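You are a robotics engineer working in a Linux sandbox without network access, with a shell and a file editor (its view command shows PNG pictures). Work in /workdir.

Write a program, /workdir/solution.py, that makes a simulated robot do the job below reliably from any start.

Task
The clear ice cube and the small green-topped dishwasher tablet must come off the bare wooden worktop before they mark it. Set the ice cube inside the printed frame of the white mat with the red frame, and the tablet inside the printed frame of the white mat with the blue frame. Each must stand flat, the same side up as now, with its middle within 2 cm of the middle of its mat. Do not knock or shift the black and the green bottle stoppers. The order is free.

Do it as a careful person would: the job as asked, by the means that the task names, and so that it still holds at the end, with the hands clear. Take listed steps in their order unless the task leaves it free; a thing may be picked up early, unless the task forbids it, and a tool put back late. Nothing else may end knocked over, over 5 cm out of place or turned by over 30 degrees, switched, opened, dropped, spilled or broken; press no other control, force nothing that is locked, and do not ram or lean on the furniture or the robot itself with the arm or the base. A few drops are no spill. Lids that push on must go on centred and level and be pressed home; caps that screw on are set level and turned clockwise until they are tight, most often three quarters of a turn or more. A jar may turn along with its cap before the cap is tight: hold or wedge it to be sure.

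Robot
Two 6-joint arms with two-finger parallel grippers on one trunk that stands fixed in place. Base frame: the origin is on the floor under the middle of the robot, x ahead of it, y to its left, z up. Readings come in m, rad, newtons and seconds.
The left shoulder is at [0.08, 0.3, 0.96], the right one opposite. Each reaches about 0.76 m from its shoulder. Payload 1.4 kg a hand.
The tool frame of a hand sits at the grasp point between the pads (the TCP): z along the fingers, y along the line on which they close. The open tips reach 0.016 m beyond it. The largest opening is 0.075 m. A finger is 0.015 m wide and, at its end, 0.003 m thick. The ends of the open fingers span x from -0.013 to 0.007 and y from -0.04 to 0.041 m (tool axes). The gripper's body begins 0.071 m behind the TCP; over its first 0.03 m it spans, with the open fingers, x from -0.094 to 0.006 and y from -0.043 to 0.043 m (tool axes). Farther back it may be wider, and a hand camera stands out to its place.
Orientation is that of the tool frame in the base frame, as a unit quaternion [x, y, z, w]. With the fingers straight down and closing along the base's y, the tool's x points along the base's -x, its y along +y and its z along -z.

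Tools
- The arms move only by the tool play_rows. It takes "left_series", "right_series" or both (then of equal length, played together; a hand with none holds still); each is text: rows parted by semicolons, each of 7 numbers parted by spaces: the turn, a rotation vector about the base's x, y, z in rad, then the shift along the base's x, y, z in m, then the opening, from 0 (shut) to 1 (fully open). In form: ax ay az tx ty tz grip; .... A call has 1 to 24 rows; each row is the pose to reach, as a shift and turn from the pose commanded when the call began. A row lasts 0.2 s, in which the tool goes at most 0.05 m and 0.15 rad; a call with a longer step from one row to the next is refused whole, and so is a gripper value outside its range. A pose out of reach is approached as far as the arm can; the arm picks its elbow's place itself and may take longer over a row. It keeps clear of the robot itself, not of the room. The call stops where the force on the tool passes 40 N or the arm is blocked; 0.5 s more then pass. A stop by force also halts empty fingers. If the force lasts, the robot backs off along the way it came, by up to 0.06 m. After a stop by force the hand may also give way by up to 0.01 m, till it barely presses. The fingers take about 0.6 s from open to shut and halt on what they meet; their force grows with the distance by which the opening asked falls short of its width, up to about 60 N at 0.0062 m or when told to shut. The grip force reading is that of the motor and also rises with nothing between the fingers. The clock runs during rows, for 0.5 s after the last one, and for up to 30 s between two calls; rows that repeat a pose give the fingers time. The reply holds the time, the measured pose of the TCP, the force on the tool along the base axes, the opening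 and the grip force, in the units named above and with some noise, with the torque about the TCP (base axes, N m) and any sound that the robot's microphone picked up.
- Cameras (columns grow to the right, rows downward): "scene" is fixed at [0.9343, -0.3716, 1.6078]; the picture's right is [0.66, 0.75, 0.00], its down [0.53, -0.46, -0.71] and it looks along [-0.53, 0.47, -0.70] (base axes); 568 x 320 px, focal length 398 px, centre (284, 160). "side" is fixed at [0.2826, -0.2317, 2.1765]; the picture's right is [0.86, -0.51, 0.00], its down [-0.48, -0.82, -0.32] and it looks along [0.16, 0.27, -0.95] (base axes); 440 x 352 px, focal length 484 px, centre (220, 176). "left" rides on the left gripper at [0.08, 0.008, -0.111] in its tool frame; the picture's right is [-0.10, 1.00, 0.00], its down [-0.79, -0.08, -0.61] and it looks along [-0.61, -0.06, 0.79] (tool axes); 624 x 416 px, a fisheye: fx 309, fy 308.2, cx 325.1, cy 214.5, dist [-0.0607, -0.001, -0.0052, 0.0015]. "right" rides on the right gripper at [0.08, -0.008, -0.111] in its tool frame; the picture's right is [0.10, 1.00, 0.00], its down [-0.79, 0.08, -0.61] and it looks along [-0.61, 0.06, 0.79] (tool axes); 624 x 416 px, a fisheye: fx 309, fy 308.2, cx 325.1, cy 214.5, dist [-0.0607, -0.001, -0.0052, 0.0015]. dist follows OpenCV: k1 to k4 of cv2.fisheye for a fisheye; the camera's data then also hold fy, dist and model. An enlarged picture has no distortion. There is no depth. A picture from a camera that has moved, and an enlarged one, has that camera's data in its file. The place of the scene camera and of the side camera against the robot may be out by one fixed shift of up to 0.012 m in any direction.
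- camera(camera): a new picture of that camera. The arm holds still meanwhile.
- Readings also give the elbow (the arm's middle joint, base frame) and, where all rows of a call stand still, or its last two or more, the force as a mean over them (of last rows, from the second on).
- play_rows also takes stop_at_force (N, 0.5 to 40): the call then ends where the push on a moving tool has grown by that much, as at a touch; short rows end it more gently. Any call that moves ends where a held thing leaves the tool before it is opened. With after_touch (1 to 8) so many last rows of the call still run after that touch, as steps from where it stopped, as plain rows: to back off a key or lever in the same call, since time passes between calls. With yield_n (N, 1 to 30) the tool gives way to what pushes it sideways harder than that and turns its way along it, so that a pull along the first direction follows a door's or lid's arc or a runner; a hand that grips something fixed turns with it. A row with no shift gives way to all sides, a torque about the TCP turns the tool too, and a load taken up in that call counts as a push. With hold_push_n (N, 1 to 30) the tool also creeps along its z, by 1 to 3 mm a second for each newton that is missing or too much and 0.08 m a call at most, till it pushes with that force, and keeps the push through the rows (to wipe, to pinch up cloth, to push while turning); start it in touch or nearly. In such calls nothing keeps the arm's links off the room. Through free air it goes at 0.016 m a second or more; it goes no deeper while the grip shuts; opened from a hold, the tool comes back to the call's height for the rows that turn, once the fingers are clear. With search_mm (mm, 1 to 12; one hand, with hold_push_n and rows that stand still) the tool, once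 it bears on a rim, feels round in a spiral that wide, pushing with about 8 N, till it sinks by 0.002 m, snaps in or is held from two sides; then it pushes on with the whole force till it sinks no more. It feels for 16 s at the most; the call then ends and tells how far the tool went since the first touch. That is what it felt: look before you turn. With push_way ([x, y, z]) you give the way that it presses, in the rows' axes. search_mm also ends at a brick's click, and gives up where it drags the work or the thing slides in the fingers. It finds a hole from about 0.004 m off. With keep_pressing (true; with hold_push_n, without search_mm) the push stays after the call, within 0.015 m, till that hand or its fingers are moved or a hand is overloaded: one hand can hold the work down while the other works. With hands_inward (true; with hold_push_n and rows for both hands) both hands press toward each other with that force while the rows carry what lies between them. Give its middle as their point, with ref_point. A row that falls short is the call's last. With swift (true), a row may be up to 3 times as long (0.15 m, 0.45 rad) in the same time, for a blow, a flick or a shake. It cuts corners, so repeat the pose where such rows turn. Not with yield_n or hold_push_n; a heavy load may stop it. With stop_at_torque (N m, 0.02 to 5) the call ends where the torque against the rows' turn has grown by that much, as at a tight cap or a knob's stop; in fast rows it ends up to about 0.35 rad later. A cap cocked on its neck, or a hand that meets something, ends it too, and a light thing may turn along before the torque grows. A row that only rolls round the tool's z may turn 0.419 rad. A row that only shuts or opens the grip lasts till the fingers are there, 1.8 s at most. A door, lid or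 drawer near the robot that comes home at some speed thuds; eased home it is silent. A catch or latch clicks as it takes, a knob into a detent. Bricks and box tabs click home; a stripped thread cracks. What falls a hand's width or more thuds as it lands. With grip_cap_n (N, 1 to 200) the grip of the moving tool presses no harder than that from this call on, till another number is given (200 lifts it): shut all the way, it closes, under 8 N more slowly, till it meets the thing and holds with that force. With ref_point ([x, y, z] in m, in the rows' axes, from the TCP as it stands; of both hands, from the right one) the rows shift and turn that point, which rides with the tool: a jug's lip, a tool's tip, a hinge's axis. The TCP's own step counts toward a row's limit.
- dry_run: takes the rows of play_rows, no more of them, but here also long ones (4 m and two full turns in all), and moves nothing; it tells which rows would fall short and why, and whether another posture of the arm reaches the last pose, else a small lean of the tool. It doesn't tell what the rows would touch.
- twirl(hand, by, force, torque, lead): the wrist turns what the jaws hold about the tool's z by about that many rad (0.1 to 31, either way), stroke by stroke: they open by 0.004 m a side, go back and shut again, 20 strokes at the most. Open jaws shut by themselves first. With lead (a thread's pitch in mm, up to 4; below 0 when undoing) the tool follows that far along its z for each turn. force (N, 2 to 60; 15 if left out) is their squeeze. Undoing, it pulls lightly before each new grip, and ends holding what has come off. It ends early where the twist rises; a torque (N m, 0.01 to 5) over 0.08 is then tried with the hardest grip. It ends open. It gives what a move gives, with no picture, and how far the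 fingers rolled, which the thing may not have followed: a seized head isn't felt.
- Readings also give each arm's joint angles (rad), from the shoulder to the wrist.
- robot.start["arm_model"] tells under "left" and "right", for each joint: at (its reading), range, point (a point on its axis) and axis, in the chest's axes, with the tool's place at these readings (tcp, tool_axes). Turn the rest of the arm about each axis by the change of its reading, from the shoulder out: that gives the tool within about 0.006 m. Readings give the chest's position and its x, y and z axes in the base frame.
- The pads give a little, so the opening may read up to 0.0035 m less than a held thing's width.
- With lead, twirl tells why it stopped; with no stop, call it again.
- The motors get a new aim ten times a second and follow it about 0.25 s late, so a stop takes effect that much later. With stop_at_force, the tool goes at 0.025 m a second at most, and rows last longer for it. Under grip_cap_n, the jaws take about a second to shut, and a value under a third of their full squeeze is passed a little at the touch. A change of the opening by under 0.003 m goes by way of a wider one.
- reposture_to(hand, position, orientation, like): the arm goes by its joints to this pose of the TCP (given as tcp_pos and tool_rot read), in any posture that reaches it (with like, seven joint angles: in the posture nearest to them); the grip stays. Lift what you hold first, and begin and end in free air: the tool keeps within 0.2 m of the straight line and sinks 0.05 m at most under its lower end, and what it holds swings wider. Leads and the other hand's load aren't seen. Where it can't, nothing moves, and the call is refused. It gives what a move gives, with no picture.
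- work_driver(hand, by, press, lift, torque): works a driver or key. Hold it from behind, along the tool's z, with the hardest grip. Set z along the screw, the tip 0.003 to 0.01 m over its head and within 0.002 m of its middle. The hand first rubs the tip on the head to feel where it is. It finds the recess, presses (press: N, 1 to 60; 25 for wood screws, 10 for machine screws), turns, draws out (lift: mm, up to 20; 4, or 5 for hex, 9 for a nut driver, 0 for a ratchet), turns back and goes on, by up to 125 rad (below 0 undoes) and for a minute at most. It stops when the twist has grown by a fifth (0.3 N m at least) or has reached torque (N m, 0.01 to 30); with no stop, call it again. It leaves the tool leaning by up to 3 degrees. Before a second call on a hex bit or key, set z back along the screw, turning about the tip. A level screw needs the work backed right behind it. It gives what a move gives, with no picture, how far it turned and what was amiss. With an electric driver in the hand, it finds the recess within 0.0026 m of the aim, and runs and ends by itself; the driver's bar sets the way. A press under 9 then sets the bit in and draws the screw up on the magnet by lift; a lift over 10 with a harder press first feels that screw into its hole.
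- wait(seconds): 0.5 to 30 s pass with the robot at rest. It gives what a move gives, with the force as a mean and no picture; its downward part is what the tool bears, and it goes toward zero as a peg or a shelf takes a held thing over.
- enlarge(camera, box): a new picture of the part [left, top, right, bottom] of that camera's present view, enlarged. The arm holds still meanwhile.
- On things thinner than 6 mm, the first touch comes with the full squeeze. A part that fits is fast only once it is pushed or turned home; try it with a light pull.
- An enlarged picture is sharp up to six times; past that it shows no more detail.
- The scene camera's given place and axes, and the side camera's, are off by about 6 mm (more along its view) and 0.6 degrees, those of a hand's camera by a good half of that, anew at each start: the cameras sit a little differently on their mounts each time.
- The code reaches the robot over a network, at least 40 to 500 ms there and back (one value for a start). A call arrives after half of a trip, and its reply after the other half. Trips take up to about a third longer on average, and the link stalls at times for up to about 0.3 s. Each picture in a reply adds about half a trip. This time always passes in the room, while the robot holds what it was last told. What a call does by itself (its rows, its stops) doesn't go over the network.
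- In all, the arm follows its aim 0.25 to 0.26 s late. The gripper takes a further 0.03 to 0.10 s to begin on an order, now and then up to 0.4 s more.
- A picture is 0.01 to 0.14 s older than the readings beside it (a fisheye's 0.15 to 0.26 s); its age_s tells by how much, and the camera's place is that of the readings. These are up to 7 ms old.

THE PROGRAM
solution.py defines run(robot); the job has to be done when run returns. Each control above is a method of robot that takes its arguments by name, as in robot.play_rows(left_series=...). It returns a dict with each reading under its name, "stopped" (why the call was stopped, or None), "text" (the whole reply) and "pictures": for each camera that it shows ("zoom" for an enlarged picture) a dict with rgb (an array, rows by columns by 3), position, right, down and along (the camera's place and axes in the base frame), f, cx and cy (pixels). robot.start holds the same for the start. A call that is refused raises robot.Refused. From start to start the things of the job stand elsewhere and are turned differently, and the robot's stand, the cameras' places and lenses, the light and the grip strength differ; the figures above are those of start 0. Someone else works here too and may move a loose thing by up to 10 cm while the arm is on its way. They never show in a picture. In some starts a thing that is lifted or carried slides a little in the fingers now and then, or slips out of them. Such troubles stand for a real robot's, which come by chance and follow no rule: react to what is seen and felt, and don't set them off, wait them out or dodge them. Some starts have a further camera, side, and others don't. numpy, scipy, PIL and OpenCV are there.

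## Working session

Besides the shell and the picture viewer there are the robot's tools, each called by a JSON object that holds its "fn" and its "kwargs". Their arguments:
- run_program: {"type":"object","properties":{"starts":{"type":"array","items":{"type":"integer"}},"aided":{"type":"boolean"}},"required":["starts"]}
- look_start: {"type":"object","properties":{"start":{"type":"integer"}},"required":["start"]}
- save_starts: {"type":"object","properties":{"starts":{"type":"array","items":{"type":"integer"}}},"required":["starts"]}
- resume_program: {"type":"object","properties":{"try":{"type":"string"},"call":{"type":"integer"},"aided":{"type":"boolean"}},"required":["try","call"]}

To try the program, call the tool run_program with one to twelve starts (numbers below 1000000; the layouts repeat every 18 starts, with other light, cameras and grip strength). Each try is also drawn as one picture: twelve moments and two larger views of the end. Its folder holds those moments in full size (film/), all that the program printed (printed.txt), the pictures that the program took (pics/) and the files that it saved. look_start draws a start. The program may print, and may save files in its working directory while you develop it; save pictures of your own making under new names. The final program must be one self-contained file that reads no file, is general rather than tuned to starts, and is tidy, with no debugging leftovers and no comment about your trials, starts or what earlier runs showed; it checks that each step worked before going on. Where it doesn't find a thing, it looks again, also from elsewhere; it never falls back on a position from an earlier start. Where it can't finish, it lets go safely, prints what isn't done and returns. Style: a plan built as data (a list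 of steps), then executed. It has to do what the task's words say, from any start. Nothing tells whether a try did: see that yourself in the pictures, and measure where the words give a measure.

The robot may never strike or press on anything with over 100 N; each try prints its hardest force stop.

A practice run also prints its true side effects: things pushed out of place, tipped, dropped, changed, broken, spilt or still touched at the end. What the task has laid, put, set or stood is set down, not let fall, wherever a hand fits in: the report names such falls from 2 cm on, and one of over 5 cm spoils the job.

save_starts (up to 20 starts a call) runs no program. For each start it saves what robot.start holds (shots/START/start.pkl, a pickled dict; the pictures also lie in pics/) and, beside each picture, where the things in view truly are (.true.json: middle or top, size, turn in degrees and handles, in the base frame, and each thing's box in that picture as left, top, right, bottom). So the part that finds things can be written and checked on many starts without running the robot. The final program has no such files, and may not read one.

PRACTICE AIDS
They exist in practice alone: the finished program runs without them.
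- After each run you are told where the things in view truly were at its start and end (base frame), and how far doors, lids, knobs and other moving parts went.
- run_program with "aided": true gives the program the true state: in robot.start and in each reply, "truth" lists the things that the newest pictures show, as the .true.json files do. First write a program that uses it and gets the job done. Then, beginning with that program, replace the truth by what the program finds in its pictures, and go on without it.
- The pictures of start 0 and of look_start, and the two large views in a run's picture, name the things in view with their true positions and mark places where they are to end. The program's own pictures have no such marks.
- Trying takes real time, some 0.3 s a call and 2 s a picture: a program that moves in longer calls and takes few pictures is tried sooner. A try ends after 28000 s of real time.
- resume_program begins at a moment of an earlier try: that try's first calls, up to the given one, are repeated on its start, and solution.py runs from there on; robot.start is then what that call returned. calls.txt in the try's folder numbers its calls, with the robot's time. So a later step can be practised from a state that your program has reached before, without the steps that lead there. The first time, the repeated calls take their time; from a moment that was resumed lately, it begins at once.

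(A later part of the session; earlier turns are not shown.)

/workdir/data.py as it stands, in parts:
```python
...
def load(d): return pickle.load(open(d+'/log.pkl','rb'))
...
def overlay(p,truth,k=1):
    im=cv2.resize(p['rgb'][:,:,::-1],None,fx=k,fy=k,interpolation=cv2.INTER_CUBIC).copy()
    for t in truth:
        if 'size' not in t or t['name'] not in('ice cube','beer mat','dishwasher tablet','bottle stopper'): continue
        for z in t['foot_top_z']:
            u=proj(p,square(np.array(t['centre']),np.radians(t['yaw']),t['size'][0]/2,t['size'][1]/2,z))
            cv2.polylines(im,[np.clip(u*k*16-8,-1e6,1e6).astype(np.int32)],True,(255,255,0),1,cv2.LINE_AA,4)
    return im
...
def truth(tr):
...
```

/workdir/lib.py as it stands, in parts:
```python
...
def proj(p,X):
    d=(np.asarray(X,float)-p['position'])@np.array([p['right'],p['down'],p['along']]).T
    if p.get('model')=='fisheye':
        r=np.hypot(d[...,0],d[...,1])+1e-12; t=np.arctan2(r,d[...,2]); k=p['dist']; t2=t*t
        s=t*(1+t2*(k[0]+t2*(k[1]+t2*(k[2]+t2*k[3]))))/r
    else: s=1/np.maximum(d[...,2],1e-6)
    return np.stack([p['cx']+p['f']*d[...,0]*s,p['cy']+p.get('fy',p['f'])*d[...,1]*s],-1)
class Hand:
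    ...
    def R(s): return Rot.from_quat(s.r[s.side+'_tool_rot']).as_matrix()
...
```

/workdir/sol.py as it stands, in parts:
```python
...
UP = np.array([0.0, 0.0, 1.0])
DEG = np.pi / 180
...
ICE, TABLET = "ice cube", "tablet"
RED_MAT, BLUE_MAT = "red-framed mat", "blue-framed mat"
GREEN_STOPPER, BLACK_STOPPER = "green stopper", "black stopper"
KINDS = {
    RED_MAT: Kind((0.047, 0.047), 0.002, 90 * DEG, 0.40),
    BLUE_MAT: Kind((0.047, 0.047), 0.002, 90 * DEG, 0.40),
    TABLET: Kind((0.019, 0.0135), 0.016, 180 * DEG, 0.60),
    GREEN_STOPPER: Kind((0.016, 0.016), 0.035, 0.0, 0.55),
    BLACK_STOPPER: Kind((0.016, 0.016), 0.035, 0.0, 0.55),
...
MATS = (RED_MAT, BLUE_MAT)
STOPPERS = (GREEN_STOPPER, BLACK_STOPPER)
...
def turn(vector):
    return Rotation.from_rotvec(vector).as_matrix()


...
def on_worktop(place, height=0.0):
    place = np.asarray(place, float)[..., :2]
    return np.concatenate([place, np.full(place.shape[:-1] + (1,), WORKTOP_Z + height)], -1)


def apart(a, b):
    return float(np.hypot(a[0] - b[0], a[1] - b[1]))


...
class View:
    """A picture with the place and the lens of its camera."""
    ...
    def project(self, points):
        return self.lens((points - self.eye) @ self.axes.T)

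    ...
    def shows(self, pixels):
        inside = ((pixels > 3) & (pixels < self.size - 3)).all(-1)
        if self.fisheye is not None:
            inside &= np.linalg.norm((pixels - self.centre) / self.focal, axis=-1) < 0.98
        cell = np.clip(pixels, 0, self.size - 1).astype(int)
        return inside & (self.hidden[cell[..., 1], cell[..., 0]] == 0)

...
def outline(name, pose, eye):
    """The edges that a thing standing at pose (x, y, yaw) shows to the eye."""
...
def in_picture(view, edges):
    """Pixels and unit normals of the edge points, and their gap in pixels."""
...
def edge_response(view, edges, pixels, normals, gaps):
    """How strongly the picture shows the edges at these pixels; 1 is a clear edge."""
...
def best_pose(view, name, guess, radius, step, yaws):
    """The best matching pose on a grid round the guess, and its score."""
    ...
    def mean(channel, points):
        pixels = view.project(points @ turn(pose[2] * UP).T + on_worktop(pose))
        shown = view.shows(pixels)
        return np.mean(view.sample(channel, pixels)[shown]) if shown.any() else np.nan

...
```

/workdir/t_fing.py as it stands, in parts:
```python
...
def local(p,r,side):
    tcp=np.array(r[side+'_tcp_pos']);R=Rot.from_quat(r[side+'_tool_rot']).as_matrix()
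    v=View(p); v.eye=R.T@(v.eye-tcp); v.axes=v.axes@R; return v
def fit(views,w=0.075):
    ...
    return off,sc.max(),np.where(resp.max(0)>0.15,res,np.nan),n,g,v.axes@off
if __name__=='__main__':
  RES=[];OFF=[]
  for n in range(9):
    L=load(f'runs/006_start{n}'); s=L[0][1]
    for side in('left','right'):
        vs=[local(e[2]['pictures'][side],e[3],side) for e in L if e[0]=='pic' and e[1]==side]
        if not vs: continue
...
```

```bash
cd /workdir; cat > t_herr.py <<'E'
from data import *
from sol import *
import t_fing
np.set_printoptions(precision=1,suppress=True,linewidth=170)
def grads(v,P,n):
    px=v.project(P)
    return np.stack([np.sum((v.project(P+1e-4*a)-px)*n,-1)/1e-4 for a in np.eye(3)],-1)
def aim(v,e):
    v.eye=v.pivot+e[:3]+turn(e[3:])@(v.e0-v.pivot); v.axes=v.a0@turn(e[3:]).T
def mask(v,R,tcp,w):
    for s in(1,-1):
        poly=np.array([(0.007,-0.001,0.018),(0.007,0.004,0.017),(0.007,0.010,-0.012),(0.007,0.027,-0.05),(0.007,0.03,-0.08),(-0.04,-0.002,-0.07),(-0.036,-0.002,-0.032),(-0.025,-0.002,-0.011),(-0.004,-0.002,0.017)])
        P=(poly+[0,w/2,0])*[1,s,1]
        cv2.fillPoly(v.hidden,[np.int32(v.project(P@R.T+tcp))],1)
    v.hidden[300:]=1
def solve(v,T,e):
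    info=np.diag(1/np.array([.012]*3+[4*DEG]*3)**2)
    found=[]
    def step(rows,res,w):
        rows=np.concatenate(rows);res=np.concatenate(res);w=np.concatenate(w)
        H=info+rows.T@(rows*w[:,None]); e[:]+=np.linalg.solve(H,rows.T@(w*res)-info@e); aim(v,e); return H
    for name in (RED_MAT,BLUE_MAT,TABLET,GREEN_STOPPER,BLACK_STOPPER):
        if name not in T: continue
        c=on_worktop(T[name],KINDS[name].height/2)
        if not v.shows(v.project(c)): continue
        sc,pose=best_pose(v,name,T[name],0.04 if not found else 0.024,0.002,T[name][2]+np.array([-4,0,4])*DEG if KINDS[name].period else [0])
        if sc<KINDS[name].least_score*0.9: continue
        found.append((name,c,v.project(on_worktop(pose,KINDS[name].height/2))))
        for it in range(3):
            rows=[];res=[];w=[]
            for _,c,u in found:
                g=grads(v,np.array([c,c]),np.eye(2)); rows.append(np.c_[-g,-np.cross(c-v.pivot,g)]); res.append(u-v.project(c)); w.append(np.ones(2)/9)
            step(rows,res,w)
    if not found: return None
    for reach in(6,4,3,2,2):
        rows=[];res=[];w=[]
        for name,_,_ in found:
            for ed in outline(name,T[name],v.eye):
                px,n,g=in_picture(v,ed); o=np.arange(-reach,reach+.01,.25)
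                r=edge_response(v,ed,px+o[:,None,None]*n,n,np.minimum(g,1.2)*np.ones((len(o),1)))
                d=o[r.argmax(0)]; ok=v.shows(px)&(r.max(0)>0.3)
                gg=grads(v,ed.points,n); rows.append(np.c_[-gg,-np.cross(ed.points-v.pivot,gg)][ok]); res.append(d[ok]); w.append(1/(1+(d[ok]/(reach/2))**2)/4)
        H=step(rows,res,w)
    return np.sqrt(np.diag(np.linalg.inv(H))),np.sqrt(np.mean(np.concatenate(res)**2)),len(found)
if __name__=='__main__':
  out={}
  for n in range(9):
    L=load(f'runs/006_start{n}'); s=L[0][1]
    for side in('left','right'):
        E=[(i,e) for i,e in enumerate(L) if e[0]=='pic' and e[1]==side]
        if not E: continue
        v0=t_fing.local(s['pictures'][side],s,side)
        vs=[View(e[2]['pictures'][side]) for i,e in E]
        for v in vs: v.eye=v0.eye.copy(); v.axes=v0.axes
        off=t_fing.fit(vs)[0]
        print('start',n,side)
        err=np.zeros(6)
        for i,e in E:
            v=View(e[2]['pictures'][side]); R=v.axes.T@v0.axes; tcp=v.eye-R@v0.eye
            v.eye=v.eye+R@off; v.e0=v.eye.copy(); v.a0=v.axes.copy(); v.pivot=tcp
            mask(v,R,tcp,0.075)
            T=truth(e[2]['truth']) 
            if len(T)<6:
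                T0=truth(s['truth'])
                for t in e[2]['truth']:
                    if t['name']=='beer mat':
                        k=min(MATS,key=lambda m:apart(T0[m],t['centre'])); T[k]=np.array([*t['centre'][:2],np.radians(t['yaw'])])
                    if t['name']=='bottle stopper':
                        k=min(STOPPERS,key=lambda m:apart(T0[m],t['centre'])); T[k]=np.array([*t['centre'][:2],0])
            err=np.zeros(6); aim(v,err); r=solve(v,T,err)
            if r is None: print('none'); continue
            hd=np.arctan2(-R[0,1],R[1,1]); Hh=turn(hd*UP)
            out[n,i]=err.copy()
            print('  %-8s'%e[4][:8],'hd %4.0f lean %2.0f'%(hd/DEG,np.degrees(np.arccos(-R[2,2]))),'z %.3f'%tcp[2],'dp',Hh.T@err[:3]*1e3,'dr',Hh.T@err[3:]/DEG,'sd',r[0][:3]*1e3,r[0][3:]/DEG,'rms %.1f n%d'%r[1:],'moved %.1f'%(1e3*np.linalg.norm(tcp-e[3][side+'_tcp_pos'])))
  pickle.dump(out,open('herr.pkl','wb'))
E
time python3 t_herr.py
```

```text
start 0 left
  beer mat hd   -1 lean 30 z 1.024 dp [ 0.5 -0.  -4.6] dr [ 2.5  1.2 -0.3] sd [1.  0.7 1.4] [0.3 0.5 0.2] rms 0.5 n4 moved 0.4
  beer mat hd   -2 lean 31 z 0.980 dp [ 0.7 -0.1 -3.8] dr [ 2.6  1.2 -0.3] sd [1.9 0.8 1.9] [0.3 0.5 0.4] rms 0.6 n4 moved 0.4
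  dishwash hd  -20 lean 31 z 1.027 dp [ 0.3  1.1 -5.1] dr [ 2.8  1.1 -0.3] sd [0.8 0.6 0.7] [0.1 0.4 0.2] rms 0.5 n5 moved 0.5
  dishwash hd  -20 lean 30 z 0.974 dp [ 0.5  0.3 -4.5] dr [ 2.8  1.1 -0.5] sd [0.7 0.7 0.6] [0.3 0.3 0.3] rms 0.5 n3 moved 0.4
start 0 right
  ice cube hd   31 lean 35 z 1.029 dp [ 0.7 -4.1 -4.4] dr [-1.1  1.3  1. ] sd [0.8 0.7 0.9] [0.2 0.4 0.2] rms 0.6 n5 moved 0.9
  ice cube hd   31 lean 35 z 0.976 dp [ 0.8 -4.4 -4.5] dr [-1.1  1.6  0.9] sd [0.5 0.5 0.6] [0.1 0.3 0.2] rms 0.7 n4 moved 0.6
  beer mat hd   19 lean 32 z 1.036 dp [ 1.8 -0.9 -4.1] dr [-1.   1.1  1.2] sd [1.1 0.5 1.2] [0.2 0.4 0.2] rms 0.6 n5 moved 0.5
  beer mat hd   19 lean 29 z 0.967 dp [ 1.7 -0.  -3.9] dr [-1.2  1.3  1.2] sd [0.8 0.3 0.9] [0.2 0.4 0.2] rms 0.7 n4 moved 0.5
start 1 left
  beer mat hd  -20 lean 30 z 1.020 dp [-1.3  5.9 -9.5] dr [1.5 4.1 1.1] sd [0.9 0.5 1.2] [0.2 0.3 0.2] rms 0.4 n3 moved 0.7
  beer mat hd  -20 lean 31 z 0.973 dp [-10.4   5.5   2.4] dr [0.8 3.1 0.4] sd [1.1 0.9 2.3] [1.1 1.  0.7] rms 0.7 n1 moved 0.9
start 1 right
  ice cube hd   36 lean 30 z 1.020 dp [-0.6 -5.2 -6.5] dr [-1.1  2.4  2. ] sd [0.9 1.1 1. ] [0.3 0.3 0.2] rms 0.4 n3 moved 0.6
  ice cube hd   36 lean 31 z 0.975 dp [-0.6 -5.8 -7. ] dr [-1.2  2.3  2. ] sd [0.7 0.8 0.6] [0.2 0.3 0.2] rms 0.5 n3 moved 0.5
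  dishwash hd   30 lean 31 z 1.027 dp [-0.7 -2.9 -6.5] dr [-1.1  2.   2.3] sd [0.9 0.8 1.5] [0.2 0.2 0.1] rms 0.5 n4 moved 0.8
  dishwash hd   30 lean 30 z 0.974 dp [-1.9 -3.2 -4.9] dr [-1.2  2.   2.3] sd [1.4 1.1 1.5] [0.2 0.3 0.2] rms 0.7 n3 moved 0.6
  beer mat hd   21 lean 31 z 1.026 dp [ 0.3 -1.9 -6.4] dr [-0.8  2.3  2.4] sd [0.9 1.1 1.3] [0.4 0.5 0.3] rms 0.5 n3 moved 0.5
  beer mat hd   21 lean 30 z 0.975 dp [-0.2 -2.4 -6.5] dr [-0.5  2.3  2.3] sd [0.5 0.8 0.8] [0.4 0.4 0.4] rms 0.5 n2 moved 0.4
start 2 left
  ice cube hd   -9 lean 30 z 1.023 dp [ 0.5 -2.  10.8] dr [-2.4 -5.5 -1.6] sd [0.9 1.3 1.2] [0.2 0.4 0.3] rms 0.6 n4 moved 0.2
  ice cube hd   -9 lean 31 z 0.979 dp [ 8.6 -3.5  7.9] dr [-0.9 -2.   0.1] sd [3.1 1.6 4.2] [1.1 0.9 1. ] rms 0.8 n1 moved 0.6
  beer mat hd    5 lean 31 z 1.028 dp [-0.2  2.7 10.5] dr [-2.5 -5.6 -1.9] sd [0.8 0.5 1.1] [0.1 0.3 0.2] rms 0.8 n5 moved 0.2
  beer mat hd    5 lean 30 z 0.974 dp [12.4  1.1 -1. ] dr [ 0.8 -3.   1.1] sd [1.  0.7 1.2] [0.3 1.  0.4] rms 1.4 n2 moved 0.3
  dishwash hd  -27 lean 41 z 1.033 dp [-0.9 -7.7 15.8] dr [-1.3 -4.2 -1.9] sd [3.8 4.3 3.2] [1.3 2.1 1.7] rms 0.7 n2 moved 0.4
  dishwash hd  -27 lean 40 z 0.972 dp [-2.8 -6.3 13.2] dr [-1.4 -5.4 -1.6] sd [1.7 2.3 1.8] [1.  1.7 1.9] rms 0.8 n2 moved 0.6
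start 2 right
  beer mat hd   12 lean 41 z 1.030 dp [-0.4  0.4 -1.1] dr [-1.2 -0.7  0.7] sd [1.  0.5 0.9] [0.2 0.4 0.2] rms 0.5 n4 moved 0.4
  beer mat hd   13 lean 40 z 0.974 dp [ 0.3 -0.1 -0.8] dr [-1.3 -0.5  0.6] sd [0.8 0.4 0.8] [0.2 0.5 0.2] rms 0.6 n3 moved 0.3
start 3 left
  ice cube hd  -11 lean 33 z 1.027 dp [-0.9  1.8 -1. ] dr [ 2.1  0.4 -0.9] sd [3.9 1.1 3.8] [0.5 0.7 0.6] rms 0.3 n2 moved 0.6
  ice cube hd  -12 lean 32 z 0.971 dp [-2.2  1.5 -0.9] dr [ 2.2  0.3 -0.8] sd [3.6 1.5 2.6] [0.4 0.6 0.6] rms 0.5 n2 moved 0.5
  beer mat hd   -4 lean 54 z 1.035 dp [ 1.8 -1.6 -4.1] dr [ 2.2  0.1 -1.2] sd [2.1 2.  1.9] [0.3 0.6 0.6] rms 0.5 n2 moved 0.9
  beer mat hd   -4 lean 53 z 0.995 dp [ 1.1 -2.4 -3.4] dr [ 2.3  0.5 -0.9] sd [2.  1.5 1.5] [0.3 0.6 0.6] rms 0.7 n2 moved 0.9
  dishwash hd  -17 lean 36 z 1.021 dp [ 1.4  1.2 -3.2] dr [ 2.2  0.4 -1.2] sd [0.8 0.7 0.8] [0.1 0.2 0.1] rms 0.6 n5 moved 1.0
  dishwash hd  -17 lean 37 z 0.984 dp [-0.1  1.7 -2.7] dr [ 2.2  0.3 -1.2] sd [1.6 1.2 1.2] [0.2 0.2 0.2] rms 0.8 n4 moved 1.0
start 3 right
  beer mat hd   20 lean 45 z 1.028 dp [ 1.5 -0.2 -1.9] dr [-2.6  0.   2. ] sd [1.1 0.6 1. ] [0.2 0.3 0.2] rms 0.6 n4 moved 0.7
  beer mat hd   20 lean 44 z 0.973 dp [ 1.1 -0.7 -1.8] dr [-2.6  0.3  2.1] sd [0.9 0.4 0.7] [0.2 0.3 0.2] rms 0.6 n3 moved 0.5
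start 4 left
  ice cube hd  -15 lean 31 z 1.031 dp [-2.1  3.4 -3.5] dr [-0.   1.5  0.3] sd [1.4 1.4 1.7] [0.3 0.4 0.3] rms 0.5 n3 moved 0.4
  ice cube hd  -15 lean 29 z 0.969 dp [-2.2  3.3 -3.3] dr [-0.   1.7  0.4] sd [1.1 1.3 1.3] [0.3 0.3 0.4] rms 0.5 n3 moved 0.1
  beer mat hd    1 lean 30 z 1.025 dp [ 0.2 -0.7 -3.7] dr [0.  1.2 0.3] sd [0.8 0.5 0.9] [0.1 0.2 0.1] rms 0.7 n5 moved 0.4
  beer mat hd    1 lean 31 z 0.978 dp [ 0.1 -1.3 -3.3] dr [0.  1.1 0.3] sd [0.7 0.3 0.6] [0.1 0.2 0.1] rms 0.7 n5 moved 0.5
  dishwash hd  -29 lean 31 z 1.030 dp [-2.2  3.2 -4.3] dr [0.2 1.5 0.2] sd [0.9 1.2 1.7] [0.2 0.3 0.2] rms 0.5 n4 moved 0.5
  dishwash hd  -29 lean 30 z 0.973 dp [-1.6  2.4 -5. ] dr [0.4 1.5 0.3] sd [1.1 1.  1.2] [0.2 0.3 0.2] rms 0.6 n3 moved 0.4
start 4 right
  beer mat hd   20 lean 45 z 1.028 dp [-0.3 -0.4 -3.6] dr [ 1.1  0.1 -1.1] sd [0.8 0.5 0.6] [0.1 0.2 0.1] rms 0.6 n5 moved 1.2
  beer mat hd   20 lean 44 z 0.974 dp [ 0.  -0.9 -3.4] dr [ 1.1  0.1 -1.1] sd [0.7 0.4 0.5] [0.2 0.2 0.2] rms 0.8 n4 moved 0.8
start 5 left
  ice cube hd  -33 lean 30 z 1.026 dp [ 1.7 -1.8  2.1] dr [ 1.6 -1.1 -0.5] sd [0.9 1.2 1.2] [0.2 0.3 0.2] rms 0.6 n5 moved 0.7
  ice cube hd  -33 lean 31 z 0.974 dp [ 1.2 -1.6  2.8] dr [ 1.5 -1.  -0.7] sd [1.1 1.4 1.4] [0.2 0.3 0.3] rms 0.8 n4 moved 0.8
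  beer mat hd   -5 lean 31 z 1.026 dp [-0.5 -2.1  2.5] dr [ 1.9 -1.1 -0.6] sd [0.9 0.7 1.3] [0.2 0.3 0.2] rms 0.6 n4 moved 0.5
  beer mat hd   -5 lean 30 z 0.974 dp [-0.1 -2.4  2.5] dr [ 1.9 -0.9 -0.6] sd [0.7 0.4 0.8] [0.2 0.3 0.2] rms 0.6 n4 moved 0.8
start 5 right
  dishwash hd   26 lean 31 z 1.025 dp [-0.3 -0.1 -1.5] dr [ 0.9 -0.6 -1.3] sd [0.9 0.6 1. ] [0.2 0.3 0.2] rms 0.5 n3 moved 1.2
  dishwash hd   26 lean 30 z 0.971 dp [ 0.1 -0.2 -1.6] dr [ 0.9 -0.4 -1.3] sd [0.6 0.4 0.6] [0.1 0.3 0.2] rms 0.5 n3 moved 0.7
  beer mat hd   13 lean 47 z 1.032 dp [-0.5  1.1 -0.4] dr [ 1.2 -0.6 -0.5] sd [0.9 0.5 0.6] [0.1 0.3 0.2] rms 0.5 n4 moved 1.1
  beer mat hd   13 lean 46 z 0.973 dp [-0.4 -0.1 -0.4] dr [ 1.2 -0.5 -0.7] sd [0.7 0.4 0.4] [0.1 0.2 0.2] rms 0.7 n4 moved 1.2
start 6 left
  ice cube hd  -21 lean 51 z 1.029 dp [ 1.5 -0.8 -6.7] dr [2.2 1.6 1.8] sd [1.  1.1 0.8] [0.2 0.3 0.3] rms 0.7 n3 moved 0.6
  ice cube hd  -22 lean 50 z 0.967 dp [ 1.2  0.8 -2.8] dr [0.3 1.7 1.8] sd [0.8 0.5 0.4] [0.3 0.3 0.2] rms 1.1 n3 moved 0.6
  beer mat hd  -11 lean 36 z 1.024 dp [  3.6 -18.1  -3.4] dr [3.7 2.2 4.5] sd [1.5 2.3 2.4] [0.9 0.6 0.4] rms 0.9 n2 moved 0.3
  beer mat hd  -11 lean 37 z 0.982 dp [ 2.2 -0.3 -6.4] dr [0.2 1.4 0.6] sd [0.9 0.5 0.8] [0.3 0.3 0.2] rms 0.9 n3 moved 0.3
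start 6 right
  dishwash hd   25 lean 39 z 1.025 dp [-0.7  0.5  0.1] dr [ 1.2 -0.6 -1.7] sd [0.6 0.8 0.6] [0.1 0.2 0.2] rms 0.7 n5 moved 0.6
  dishwash hd   25 lean 39 z 0.978 dp [-0.3  1.   0.4] dr [ 1.1 -0.4 -1.9] sd [0.6 0.6 0.5] [0.1 0.2 0.1] rms 0.9 n5 moved 0.4
  beer mat hd    5 lean 47 z 1.038 dp [-0.3  1.7  0.5] dr [ 1.5 -0.8 -1.3] sd [1.  0.6 0.7] [0.2 0.3 0.2] rms 0.8 n4 moved 0.7
  beer mat hd    4 lean 46 z 0.972 dp [-0.8  2.9  1.1] dr [ 1.5 -0.4 -1.4] sd [0.9 0.4 0.6] [0.2 0.3 0.2] rms 0.9 n3 moved 0.6
start 7 left
  ice cube hd  -18 lean 31 z 1.027 dp [ 0.1  4.3 -6.5] dr [ 1.   2.2 -1.6] sd [0.9 1.1 1.3] [0.2 0.5 0.3] rms 0.5 n3 moved 0.6
  ice cube hd  -18 lean 31 z 0.975 dp [-0.6  4.6 -4.3] dr [ 0.5  2.4 -1.6] sd [1.5 0.9 2.7] [0.6 0.5 0.3] rms 0.5 n2 moved 0.6
  beer mat hd   -5 lean 31 z 1.031 dp [-0.2 -0.7 -5.9] dr [ 0.9  2.3 -1.8] sd [0.9 0.6 1.2] [0.2 0.4 0.2] rms 0.7 n4 moved 1.0
  beer mat hd   -4 lean 30 z 0.970 dp [-0.3 -0.6 -5.5] dr [ 1.   2.4 -1.8] sd [0.7 0.3 0.7] [0.1 0.3 0.2] rms 0.7 n4 moved 0.3
start 7 right
  dishwash hd   26 lean 33 z 1.030 dp [1.2 2.6 1.9] dr [-2.5 -1.3  0.8] sd [0.8 0.5 0.7] [0.1 0.3 0.1] rms 0.7 n5 moved 0.4
  dishwash hd   26 lean 32 z 0.968 dp [0.3 1.7 2.4] dr [-2.2 -1.1  1.4] sd [0.6 0.7 0.7] [0.2 0.3 0.3] rms 0.8 n3 moved 0.1
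  beer mat hd   10 lean 30 z 1.026 dp [0.8 2.2 1.1] dr [-2.1 -1.7  1.1] sd [0.9 0.4 0.9] [0.1 0.4 0.1] rms 0.7 n5 moved 0.4
  beer mat hd   10 lean 31 z 0.978 dp [0.8 3.1 1.9] dr [-2.2 -1.6  1.3] sd [0.6 0.3 0.6] [0.2 0.3 0.1] rms 0.7 n4 moved 0.1
start 8 right
  ice cube hd   -9 lean 30 z 1.023 dp [-0.8  1.3 -5.4] dr [-0.6  1.9  0.4] sd [0.6 0.9 0.5] [0.4 0.2 0.2] rms 0.5 n3 moved 0.1
  ice cube hd   -9 lean 31 z 0.974 dp [ 0.1  1.  -5.6] dr [-0.5  2.   0.2] sd [0.4 0.3 0.2] [0.1 0.2 0.1] rms 0.7 n4 moved 0.5
  beer mat hd    9 lean 31 z 1.029 dp [ 9.4 -6.2 -7.9] dr [ 0.1  1.  -1. ] sd [1.8 1.2 2.8] [0.5 1.4 0.3] rms 0.9 n2 moved 0.7
  beer mat hd    9 lean 30 z 0.975 dp [-0.9  1.7 -0.5] dr [ 0.1  1.7 -0.3] sd [9.5 7.4 9.4] [2.1 2.6 2.3] rms 0.7 n1 moved 0.6
  dishwash hd    3 lean 31 z 1.028 dp [-1.1  1.  -6.1] dr [-1.   1.7  0.5] sd [0.8 1.1 1. ] [0.2 0.3 0.3] rms 0.5 n3 moved 0.4
  dishwash hd    3 lean 31 z 0.974 dp [-1.7  0.4 -5.5] dr [-0.8  1.7  0.6] sd [0.9 0.7 0.7] [0.2 0.2 0.3] rms 0.5 n3 moved 0.7
  beer mat hd  -22 lean 31 z 1.027 dp [-1.   4.  -6.7] dr [-0.4  1.6  0.4] sd [0.6 0.7 0.5] [0.2 0.3 0.2] rms 0.5 n4 moved 0.4
  beer mat hd  -22 lean 30 z 0.975 dp [-0.7  4.8 -6.2] dr [-0.4  1.6  0.4] sd [0.4 0.4 0.3] [0.1 0.2 0.2] rms 0.6 n4 moved 0.6
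real	0m19.189s
user	0m18.808s
sys	0m0.531s
```

```bash
cd /workdir; cat > t_lay.py <<'E'
from data import *
import json
np.set_printoptions(precision=3,suppress=True,linewidth=200)
out={}
for n in list(range(36))+[1003,50021]:
    f=sorted(glob.glob(f'shots/{n}/**/*.true.json',recursive=True))
    al={}
    for x in f:
        j=json.load(open(x)); tr=j if isinstance(j,list) else j.get('things',j)
        for t in tr: al[(t['name'],tuple(np.round(t['centre'],3)))]=t
    tr=list(al.values()); T=truth(tr); s=pickle.load(open(f'shots/{n}/start.pkl','rb'))
    out[n]=T
    if n<18 or n in(18,21,1003):
        print(n,' '.join('%s(%.2f,%.2f,%3.0f)'%(k[:3],*v[:2],np.degrees(v[2])) for k,v in T.items()),'|',np.array(s['left_tcp_pos']).round(2),np.array(s['right_tcp_pos']).round(2),'cam',np.array(s['pictures']['scene']['position']).round(2),[ (t['name'][:5],np.round(t['centre'][:2],2).tolist()) for t in tr if t['name'] not in('ice cube','beer mat','dishwasher tablet','bottle stopper')])
pickle.dump(out,open('layouts.pkl','wb'))
E
python3 t_lay.py
```

```text
0 ice(0.56,-0.00, -4) tab(0.58,0.11,-177) red(0.54,0.29,108) blu(0.59,-0.12,-91) bla(0.65,0.10,-69) gre(0.61,0.01,109) | [0.4  0.3  0.89] [ 0.4  -0.3   0.88] cam [ 0.93 -0.37  1.61] [('top l', [0.72, 0.09])]
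1 ice(0.46,-0.01,-143) tab(0.37,-0.12,-117) red(0.40,0.17, 97) blu(0.59,-0.10,-51) bla(0.62,-0.01,-96) gre(0.69,-0.16, 37) | [0.31 0.3  1.03] [ 0.24 -0.46  1.03] cam [ 0.08 -0.61  1.65] [('paper', [0.57, 0.58])]
2 ice(0.52,0.23,-179) tab(0.60,0.03,-83) red(0.56,0.34, -1) blu(0.66,-0.17,-41) bla(0.72,0.31, 42) gre(0.64,0.09,107) | [0.4  0.3  0.89] [ 0.4  -0.3   0.88] cam [ 0.3  -0.53  1.63] [('top l', [0.72, 0.14]), ('secon', [0.72, 0.14])]
3 ice(0.62,0.18, 76) tab(0.62,0.13, 14) red(0.84,0.24, 73) blu(0.65,-0.08,-94) bla(0.80,0.03, 28) gre(0.95,-0.07,-96) | [0.4  0.3  0.89] [ 0.4  -0.3   0.89] cam [ 0.47 -0.63  1.63] []
4 ice(0.60,0.15, 45) tab(0.54,0.03,121) red(0.53,0.31, 79) blu(0.65,-0.09, 74) bla(0.79,0.22, 88) gre(0.68,0.07,152) | [0.4  0.3  0.89] [ 0.4  -0.3   0.88] cam [0.9  0.6  1.56] [('top l', [0.72, 0.14]), ('secon', [0.72, 0.14])]
5 ice(0.46,0.04, 96) tab(0.57,-0.05,-157) red(0.54,0.26,100) blu(0.68,-0.16,-28) bla(0.73,0.23,103) gre(0.62,0.07, 78) | [0.31 0.3  0.88] [ 0.31 -0.3   0.88] cam [ 0.38 -0.68  2.01] [('top l', [0.62, 0.14]), ('secon', [0.62, 0.14])]
6 ice(0.67,0.06,126) tab(0.60,-0.05,121) red(0.64,0.19,-89) blu(0.69,-0.25,-100) bla(0.79,0.13,-94) gre(0.81,-0.27, 38) | [0.4  0.3  0.88] [ 0.4  -0.3   0.88] cam [0.7  0.71 1.48] []
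7 ice(0.54,0.14,136) tab(0.57,-0.05,-119) red(0.57,0.26,-103) blu(0.60,-0.20, -2) bla(0.68,0.26,-63) gre(0.67,-0.04,-77) | [0.4  0.3  0.89] [ 0.4  -0.3   0.88] cam [ 0.84 -0.31  1.71] [('top l', [0.72, 0.04])]
8 ice(0.55,-0.38, 79) tab(0.46,-0.28,-98) red(0.57,-0.22,164) blu(0.47,-0.47,-19) bla(0.67,-0.43,-179) gre(0.42,-0.61,125) | [0.4  0.3  0.88] [ 0.16 -0.53  0.98] cam [ 0.07 -0.94  1.67] []
9 ice(0.61,0.06,101) tab(0.57,-0.16,-93) red(0.65,0.16,-108) blu(0.61,-0.23, -4) bla(0.67,-0.05,  1) gre(0.73,-0.23,-118) | [0.39 0.3  0.89] [ 0.4  -0.3   0.88] cam [0.21 0.52 1.59] []
10 ice(0.58,0.03,-57) tab(0.48,-0.16, 74) red(0.49,0.10,-46) blu(0.60,-0.06,-36) bla(0.60,0.10,  4) gre(0.67,-0.27,-132) | [0.39 0.3  0.89] [ 0.3  -0.3   0.88] cam [ 0.4  -0.57  1.65] [('paper', [0.67, 0.48]), ('top l', [0.67, -0.11]), ('bottl', [0.44, 0.48])]
11 ice(0.73,0.17,-15) tab(0.55,0.19, 23) red(0.58,0.28,-14) blu(0.59,-0.01, 65) bla(0.81,0.27,-136) gre(0.70,0.09,-69) | [0.4  0.3  0.88] [ 0.4  -0.3   0.88] cam [0.52 0.54 1.72] [('top l', [0.77, 0.09])]
12 ice(0.59,-0.06,154) tab(0.63,-0.14,-152) red(0.67,0.24,156) blu(0.66,-0.23, 84) bla(0.87,0.05, 73) gre(0.88,-0.22,-80) | [0.4  0.3  0.89] [ 0.4  -0.3   0.88] cam [ 0.25 -0.88  1.78] []
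13 ice(0.63,0.09, 39) tab(0.47,-0.17, 59) red(0.46,0.09, 55) blu(0.72,-0.18, 61) bla(0.68,-0.03,  5) gre(0.67,-0.31,-54) | [0.31 0.3  1.03] [ 0.24 -0.46  1.03] cam [ 0.09 -0.43  1.8 ] [('paper', [0.57, 0.58])]
14 ice(0.62,-0.09,-32) tab(0.52,-0.11,169) red(0.54,0.02,-42) blu(0.56,-0.20,104) bla(0.66,-0.00,133) gre(0.80,-0.25,-180) | [0.4  0.3  0.89] [ 0.4  -0.3   0.88] cam [ 0.8  -0.65  1.51] [('top l', [0.72, 0.09])]
15 ice(0.60,0.06,-82) tab(0.55,-0.10, 12) red(0.61,0.15,-141) blu(0.67,-0.12, 64) bla(0.68,-0.02, 96) gre(0.77,-0.30,-11) | [0.4  0.3  0.88] [ 0.4  -0.3   0.88] cam [ 0.4  -0.53  1.71] []
16 ice(0.54,-0.03,-127) tab(0.60,-0.06, 43) red(0.56,0.19,122) blu(0.53,-0.20,-99) bla(0.58,0.06,-155) gre(0.71,-0.14, 90) | [0.4  0.3  0.88] [ 0.4  -0.3   0.88] cam [ 0.61 -0.46  1.71] [('top l', [0.72, 0.09])]
17 ice(0.66,-0.09,-74) tab(0.50,-0.09,142) red(0.53,0.14,159) blu(0.56,-0.22,-126) bla(0.69,0.14,-14) gre(0.70,-0.27,-133) | [0.39 0.3  0.89] [ 0.4  -0.3   0.88] cam [0.86 0.59 1.5 ] [('top l', [0.72, 0.04])]
18 ice(0.56,-0.00, -4) tab(0.58,0.11,-177) red(0.54,0.29,108) blu(0.59,-0.12,-91) bla(0.65,0.10,-69) gre(0.61,0.01,109) | [0.4  0.3  0.89] [ 0.4  -0.3   0.88] cam [0.93 0.49 1.55] [('top l', [0.72, 0.09])]
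21 ice(0.62,0.18, 76) tab(0.62,0.13, 14) red(0.84,0.24, 73) blu(0.65,-0.08,-94) bla(0.80,0.03, 28) gre(0.95,-0.07,-96) | [0.4  0.3  0.89] [ 0.4  -0.3   0.88] cam [0.64 0.71 1.58] []
1003 ice(0.63,0.09, 39) tab(0.47,-0.17, 59) red(0.46,0.09, 55) blu(0.72,-0.18, 61) bla(0.68,-0.03,  5) gre(0.67,-0.31,-54) | [0.31 0.3  1.03] [ 0.24 -0.46  1.03] cam [ 0.3  -0.82  1.55] [('paper', [0.57, 0.58])]
```

```bash
cd /workdir; cat > solution.py <<'E'
import sys; sys.path.insert(0,'/workdir')
from lib import *
def run(robot):
    s=robot.start; log=[('start',s)]
    focus=np.mean([t['centre'] for t in s['truth'] if t['name']=='beer mat'],0)
    g=np.stack(np.meshgrid(np.arange(0.3,0.97,0.02),np.arange(-0.7,0.7,0.02),[0.926]),-1).reshape(-1,3)
    for cam in('scene','side'):
        if cam not in s['pictures']: continue
        p=s['pictures'][cam]; size=np.array(p['rgb'].shape[1::-1]); u=proj(p,g)
        w=np.exp(-np.linalg.norm(g-focus,axis=1)/0.12)*((u>0)&(u<size)).all(1)
        half=max(size[0]/12,0.12*p['f']/np.linalg.norm(focus-p['position']))
        c=np.clip(u,half,size-half)
        inside=(np.abs(c[:,None]-u[None])<half*0.75).all(-1)
        for k in range(9):
            b=(inside@w).argmax(); w[inside[b]]=0
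            l=np.floor(c[b]-half).astype(int)
            r=robot.enlarge(camera=cam,box=[int(l[0]),int(l[1]),int(l[0]+2*half),int(l[1]+2*half)])
            log.append(('tile',cam,r))
    pickle.dump(log,open('log.pkl','wb'))
E
```

```text
(no output)
```

{"fn": "run_program", "kwargs": {"starts": [18,19,20,21,22,23,24,25,26,27,28,29], "aided": true}}

```text
start 18: the program ran to its end; ended at 12 s after 18 calls; force stops 0; side effects: none; picture: runs/007_start18/film.png
truly, at the start (base frame, m): ice cube middle [0.557, -0.002, 0.926], turned -4.0 degrees; beer mat middle [0.543, 0.287, 0.911], turned 108.0 degrees; dishwasher tablet middle [0.582, 0.11, 0.918], turned -177.0 degrees; beer mat middle [0.594, -0.117, 0.911], turned -91.0 degrees; bottle stopper middle [0.65, 0.099, 0.927], turned -69.0 degrees; bottle stopper middle [0.612, 0.014, 0.927], turned 109.0 degrees; top left service counter drawer middle [0.722, 0.089, 0.779], slid to -0.0 (shut 0.0, open 0.475)
truly, at the end (base frame, m): ice cube middle [0.557, -0.002, 0.926], turned -4.0 degrees; beer mat middle [0.543, 0.287, 0.911], turned 108.0 degrees; dishwasher tablet middle [0.582, 0.11, 0.918], turned -177.0 degrees; beer mat middle [0.594, -0.117, 0.911], turned -91.0 degrees; bottle stopper middle [0.65, 0.099, 0.927], turned -69.0 degrees; bottle stopper middle [0.612, 0.014, 0.927], turned 109.0 degrees; top left service counter drawer middle [0.722, 0.089, 0.779], slid to -0.0 (shut 0.0, open 0.475)
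truly, parts that move: top left service counter drawer slides from 0 (shut) to 475 (open) mm: -0 at the start, -0 to -0 on the way, -0 at the end

start 19: the program ran to its end; ended at 5 s after 18 calls; force stops 0; side effects: none; picture: runs/007_start19/film.png
truly, at the start (base frame, m): ice cube middle [0.455, -0.011, 0.926], turned -143.0 degrees; beer mat middle [0.398, 0.175, 0.911], turned 97.0 degrees; dishwasher tablet middle [0.369, -0.123, 0.918], turned -117.0 degrees; beer mat middle [0.587, -0.098, 0.911], turned -51.0 degrees; bottle stopper middle [0.617, -0.014, 0.927], turned -96.0 degrees; bottle stopper middle [0.691, -0.162, 0.927], turned 37.0 degrees; paper bag middle [0.57, 0.58, 1.025]
truly, at the end (base frame, m): ice cube middle [0.455, -0.011, 0.926], turned -143.0 degrees; beer mat middle [0.398, 0.175, 0.911], turned 97.0 degrees; dishwasher tablet middle [0.369, -0.123, 0.918], turned -117.0 degrees; beer mat middle [0.587, -0.098, 0.911], turned -51.0 degrees; bottle stopper middle [0.617, -0.014, 0.927], turned -96.0 degrees; bottle stopper middle [0.691, -0.162, 0.927], turned 37.0 degrees; paper bag middle [0.57, 0.58, 1.025]

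start 20: the program ran to its end; ended at 4 s after 18 calls; force stops 0; side effects: none; picture: runs/007_start20/film.png
truly, at the start (base frame, m): ice cube middle [0.524, 0.23, 0.926], turned -179.0 degrees; beer mat middle [0.562, 0.34, 0.911], turned -1.0 degrees; dishwasher tablet middle [0.603, 0.029, 0.918], turned -83.0 degrees; beer mat middle [0.658, -0.166, 0.911], turned -41.0 degrees; bottle stopper middle [0.725, 0.308, 0.927], turned 42.0 degrees; bottle stopper middle [0.636, 0.088, 0.927], turned 107.0 degrees; top left service counter drawer middle [0.722, 0.139, 0.779], slid to -0.0 (shut 0.0, open 0.475); second left service counter drawer middle [0.722, 0.139, 0.635], slid to 0.0 (shut 0.0, open 0.475)
truly, at the end (base frame, m): ice cube middle [0.524, 0.23, 0.926], turned -179.0 degrees; beer mat middle [0.562, 0.34, 0.911], turned -1.0 degrees; dishwasher tablet middle [0.603, 0.029, 0.918], turned -83.0 degrees; beer mat middle [0.658, -0.166, 0.911], turned -41.0 degrees; bottle stopper middle [0.725, 0.308, 0.927], turned 42.0 degrees; bottle stopper middle [0.636, 0.088, 0.927], turned 107.0 degrees; top left service counter drawer middle [0.722, 0.139, 0.779], slid to -0.0 (shut 0.0, open 0.475); second left service counter drawer middle [0.722, 0.139, 0.635], slid to 0.0 (shut 0.0, open 0.475)
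truly, parts that move: top left service counter drawer slides from 0 (shut) to 475 (open) mm: -0 at the start, -0 to -0 on the way, -0 at the end; second left service counter drawer slides from 0 (shut) to 475 (open) mm: 0 at the start, 0 to 0 on the way, 0 at the end

start 21: the program ran to its end; ended at 3 s after 18 calls; force stops 0; side effects: none; picture: runs/007_start21/film.png
truly, at the start (base frame, m): ice cube middle [0.619, 0.181, 0.926], turned 76.0 degrees; beer mat middle [0.836, 0.244, 0.911], turned 73.0 degrees; dishwasher tablet middle [0.621, 0.127, 0.918], turned 14.0 degrees; beer mat middle [0.647, -0.082, 0.911], turned -94.0 degrees; bottle stopper middle [0.802, 0.027, 0.927], turned 28.0 degrees; bottle stopper middle [0.955, -0.073, 0.927], turned -96.0 degrees
truly, at the end (base frame, m): ice cube middle [0.619, 0.181, 0.926], turned 76.0 degrees; beer mat middle [0.836, 0.244, 0.911], turned 73.0 degrees; dishwasher tablet middle [0.621, 0.127, 0.918], turned 14.0 degrees; beer mat middle [0.647, -0.082, 0.911], turned -94.0 degrees; bottle stopper middle [0.802, 0.027, 0.927], turned 28.0 degrees; bottle stopper middle [0.955, -0.073, 0.927], turned -96.0 degrees

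start 22: the program ran to its end; ended at 5 s after 18 calls; force stops 0; side effects: none; picture: runs/007_start22/film.png
truly, at the start (base frame, m): ice cube middle [0.605, 0.153, 0.926], turned 45.0 degrees; beer mat middle [0.534, 0.31, 0.911], turned 79.0 degrees; dishwasher tablet middle [0.535, 0.034, 0.918], turned 121.0 degrees; beer mat middle [0.653, -0.085, 0.911], turned 74.0 degrees; bottle stopper middle [0.789, 0.22, 0.927], turned 88.0 degrees; bottle stopper middle [0.68, 0.07, 0.927], turned 152.0 degrees; top left service counter drawer middle [0.722, 0.139, 0.779], slid to -0.0 (shut 0.0, open 0.475); second left service counter drawer middle [0.722, 0.139, 0.635], slid to 0.0 (shut 0.0, open 0.475)
truly, at the end (base frame, m): ice cube middle [0.605, 0.153, 0.926], turned 45.0 degrees; beer mat middle [0.534, 0.31, 0.911], turned 79.0 degrees; dishwasher tablet middle [0.535, 0.034, 0.918], turned 121.0 degrees; beer mat middle [0.653, -0.085, 0.911], turned 74.0 degrees; bottle stopper middle [0.789, 0.22, 0.927], turned 88.0 degrees; bottle stopper middle [0.68, 0.07, 0.927], turned 152.0 degrees; top left service counter drawer middle [0.722, 0.139, 0.779], slid to -0.0 (shut 0.0, open 0.475); second left service counter drawer middle [0.722, 0.139, 0.635], slid to 0.0 (shut 0.0, open 0.475)
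truly, parts that move: top left service counter drawer slides from 0 (shut) to 475 (open) mm: -0 at the start, -0 to -0 on the way, -0 at the end; second left service counter drawer slides from 0 (shut) to 475 (open) mm: 0 at the start, 0 to 0 on the way, 0 at the end

start 23: the program ran to its end; ended at 12 s after 18 calls; force stops 0; side effects: none; picture: runs/007_start23/film.png
truly, at the start (base frame, m): ice cube middle [0.46, 0.039, 0.926], turned 96.0 degrees; beer mat middle [0.542, 0.26, 0.911], turned 100.0 degrees; dishwasher tablet middle [0.568, -0.054, 0.918], turned -157.0 degrees; beer mat middle [0.681, -0.156, 0.911], turned -28.0 degrees; bottle stopper middle [0.728, 0.235, 0.927], turned 103.0 degrees; bottle stopper middle [0.625, 0.072, 0.927], turned 78.0 degrees; top left service counter drawer middle [0.622, 0.139, 0.779], slid to -0.0 (shut 0.0, open 0.475); second left service counter drawer middle [0.622, 0.139, 0.635], slid to 0.0 (shut 0.0, open 0.475)
truly, at the end (base frame, m): ice cube middle [0.46, 0.039, 0.926], turned 96.0 degrees; beer mat middle [0.542, 0.26, 0.911], turned 100.0 degrees; dishwasher tablet middle [0.568, -0.054, 0.918], turned -157.0 degrees; beer mat middle [0.681, -0.156, 0.911], turned -28.0 degrees; bottle stopper middle [0.728, 0.235, 0.927], turned 103.0 degrees; bottle stopper middle [0.625, 0.072, 0.927], turned 78.0 degrees; top left service counter drawer middle [0.622, 0.139, 0.779], slid to -0.0 (shut 0.0, open 0.475); second left service counter drawer middle [0.622, 0.139, 0.635], slid to 0.0 (shut 0.0, open 0.475)
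truly, parts that move: top left service counter drawer slides from 0 (shut) to 475 (open) mm: -0 at the start, -0 to -0 on the way, -0 at the end; second left service counter drawer slides from 0 (shut) to 475 (open) mm: 0 at the start, 0 to 0 on the way, 0 at the end

start 24: the program ran to its end; ended at 9 s after 18 calls; force stops 0; side effects: none; picture: runs/007_start24/film.png
truly, at the start (base frame, m): ice cube middle [0.667, 0.059, 0.926], turned 126.0 degrees; beer mat middle [0.636, 0.191, 0.911], turned -89.0 degrees; dishwasher tablet middle [0.6, -0.049, 0.918], turned 121.0 degrees; beer mat middle [0.693, -0.254, 0.911], turned -100.0 degrees; bottle stopper middle [0.787, 0.127, 0.927], turned -94.0 degrees; bottle stopper middle [0.81, -0.272, 0.927], turned 38.0 degrees
truly, at the end (base frame, m): ice cube middle [0.667, 0.059, 0.926], turned 126.0 degrees; beer mat middle [0.636, 0.191, 0.911], turned -89.0 degrees; dishwasher tablet middle [0.6, -0.049, 0.918], turned 121.0 degrees; beer mat middle [0.693, -0.254, 0.911], turned -100.0 degrees; bottle stopper middle [0.787, 0.127, 0.927], turned -94.0 degrees; bottle stopper middle [0.81, -0.272, 0.927], turned 38.0 degrees

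start 25: the program ran to its end; ended at 6 s after 18 calls; force stops 0; side effects: none; picture: runs/007_start25/film.png
truly, at the start (base frame, m): ice cube middle [0.544, 0.144, 0.926], turned 136.0 degrees; beer mat middle [0.575, 0.26, 0.911], turned -103.0 degrees; dishwasher tablet middle [0.575, -0.051, 0.918], turned -119.0 degrees; beer mat middle [0.605, -0.204, 0.911], turned -2.0 degrees; bottle stopper middle [0.677, 0.263, 0.927], turned -63.0 degrees; bottle stopper middle [0.674, -0.036, 0.927], turned -77.0 degrees; top left service counter drawer middle [0.722, 0.039, 0.779], slid to -0.0 (shut 0.0, open 0.475)
truly, at the end (base frame, m): ice cube middle [0.544, 0.144, 0.926], turned 136.0 degrees; beer mat middle [0.575, 0.26, 0.911], turned -103.0 degrees; dishwasher tablet middle [0.575, -0.051, 0.918], turned -119.0 degrees; beer mat middle [0.605, -0.204, 0.911], turned -2.0 degrees; bottle stopper middle [0.677, 0.263, 0.927], turned -63.0 degrees; bottle stopper middle [0.674, -0.036, 0.927], turned -77.0 degrees; top left service counter drawer middle [0.722, 0.039, 0.779], slid to -0.0 (shut 0.0, open 0.475)
truly, parts that move: top left service counter drawer slides from 0 (shut) to 475 (open) mm: -0 at the start, -0 to -0 on the way, -0 at the end

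start 26: the program ran to its end; ended at 4 s after 18 calls; force stops 0; side effects: none; picture: runs/007_start26/film.png
truly, at the start (base frame, m): ice cube middle [0.547, -0.378, 0.926], turned 79.0 degrees; beer mat middle [0.57, -0.219, 0.911], turned 164.0 degrees; dishwasher tablet middle [0.457, -0.282, 0.918], turned -98.0 degrees; beer mat middle [0.47, -0.468, 0.911], turned -19.0 degrees; bottle stopper middle [0.674, -0.429, 0.927], turned -179.0 degrees; bottle stopper middle [0.425, -0.606, 0.927], turned 125.0 degrees
truly, at the end (base frame, m): ice cube middle [0.547, -0.378, 0.926], turned 79.0 degrees; beer mat middle [0.57, -0.219, 0.911], turned 164.0 degrees; dishwasher tablet middle [0.457, -0.282, 0.918], turned -98.0 degrees; beer mat middle [0.47, -0.468, 0.911], turned -19.0 degrees; bottle stopper middle [0.674, -0.429, 0.927], turned -179.0 degrees; bottle stopper middle [0.425, -0.606, 0.927], turned 125.0 degrees

start 27: the program ran to its end; ended at 11 s after 18 calls; force stops 0; side effects: none; picture: runs/007_start27/film.png
truly, at the start (base frame, m): ice cube middle [0.614, 0.056, 0.926], turned 101.0 degrees; beer mat middle [0.654, 0.163, 0.911], turned -108.0 degrees; dishwasher tablet middle [0.575, -0.16, 0.918], turned -93.0 degrees; beer mat middle [0.608, -0.235, 0.911], turned -4.0 degrees; bottle stopper middle [0.668, -0.051, 0.927], turned 1.0 degrees; bottle stopper middle [0.731, -0.227, 0.927], turned -118.0 degrees
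truly, at the end (base frame, m): ice cube middle [0.614, 0.056, 0.926], turned 101.0 degrees; beer mat middle [0.654, 0.163, 0.911], turned -108.0 degrees; dishwasher tablet middle [0.575, -0.16, 0.918], turned -93.0 degrees; beer mat middle [0.608, -0.235, 0.911], turned -4.0 degrees; bottle stopper middle [0.668, -0.051, 0.927], turned 1.0 degrees; bottle stopper middle [0.731, -0.227, 0.927], turned -118.0 degrees

start 28: the program ran to its end; ended at 2 s after 18 calls; force stops 0; side effects: none; picture: runs/007_start28/film.png
truly, at the start (base frame, m): ice cube middle [0.583, 0.031, 0.926], turned -57.0 degrees; beer mat middle [0.494, 0.104, 0.911], turned -46.0 degrees; dishwasher tablet middle [0.477, -0.158, 0.918], turned 74.0 degrees; beer mat middle [0.596, -0.063, 0.911], turned -36.0 degrees; bottle stopper middle [0.602, 0.104, 0.927], turned 4.0 degrees; bottle stopper middle [0.666, -0.265, 0.927], turned -132.0 degrees; paper bag middle [0.67, 0.48, 1.025]; top left service counter drawer middle [0.672, -0.111, 0.779], slid to -0.0 (shut 0.0, open 0.475); bottle cooler door middle [0.435, 0.484, 0.498], turned to 0.0 degrees (shut 0.0, open 112.0)
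truly, at the end (base frame, m): ice cube middle [0.583, 0.031, 0.926], turned -57.0 degrees; beer mat middle [0.494, 0.104, 0.911], turned -46.0 degrees; dishwasher tablet middle [0.477, -0.158, 0.918], turned 74.0 degrees; beer mat middle [0.596, -0.063, 0.911], turned -36.0 degrees; bottle stopper middle [0.602, 0.104, 0.927], turned 4.0 degrees; bottle stopper middle [0.666, -0.265, 0.927], turned -132.0 degrees; paper bag middle [0.67, 0.48, 1.025]; top left service counter drawer middle [0.672, -0.111, 0.779], slid to -0.0 (shut 0.0, open 0.475); bottle cooler door middle [0.435, 0.484, 0.498], turned to 0.0 degrees (shut 0.0, open 112.0)
truly, parts that move: top left service counter drawer slides from 0 (shut) to 475 (open) mm: -0 at the start, -0 to -0 on the way, -0 at the end; bottle cooler door turns from 0 (shut) to 112 (open) degrees: 0 at the start, 0 to 0 on the way, 0 at the end

start 29: the program ran to its end; ended at 7 s after 18 calls; force stops 0; side effects: none; picture: runs/007_start29/film.png
truly, at the start (base frame, m): ice cube middle [0.729, 0.171, 0.926], turned -15.0 degrees; beer mat middle [0.584, 0.281, 0.911], turned -14.0 degrees; dishwasher tablet middle [0.547, 0.188, 0.918], turned 23.0 degrees; beer mat middle [0.594, -0.01, 0.911], turned 65.0 degrees; bottle stopper middle [0.812, 0.271, 0.927], turned -136.0 degrees; bottle stopper middle [0.701, 0.092, 0.927], turned -69.0 degrees; top left service counter drawer middle [0.772, 0.089, 0.779], slid to -0.0 (shut 0.0, open 0.475)
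truly, at the end (base frame, m): ice cube middle [0.729, 0.171, 0.926], turned -15.0 degrees; beer mat middle [0.584, 0.281, 0.911], turned -14.0 degrees; dishwasher tablet middle [0.547, 0.188, 0.918], turned 23.0 degrees; beer mat middle [0.594, -0.01, 0.911], turned 65.0 degrees; bottle stopper middle [0.812, 0.271, 0.927], turned -136.0 degrees; bottle stopper middle [0.701, 0.092, 0.927], turned -69.0 degrees; top left service counter drawer middle [0.772, 0.089, 0.779], slid to -0.0 (shut 0.0, open 0.475)
truly, parts that move: top left service counter drawer slides from 0 (shut) to 475 (open) mm: -0 at the start, -0 to -0 on the way, -0 at the end
```

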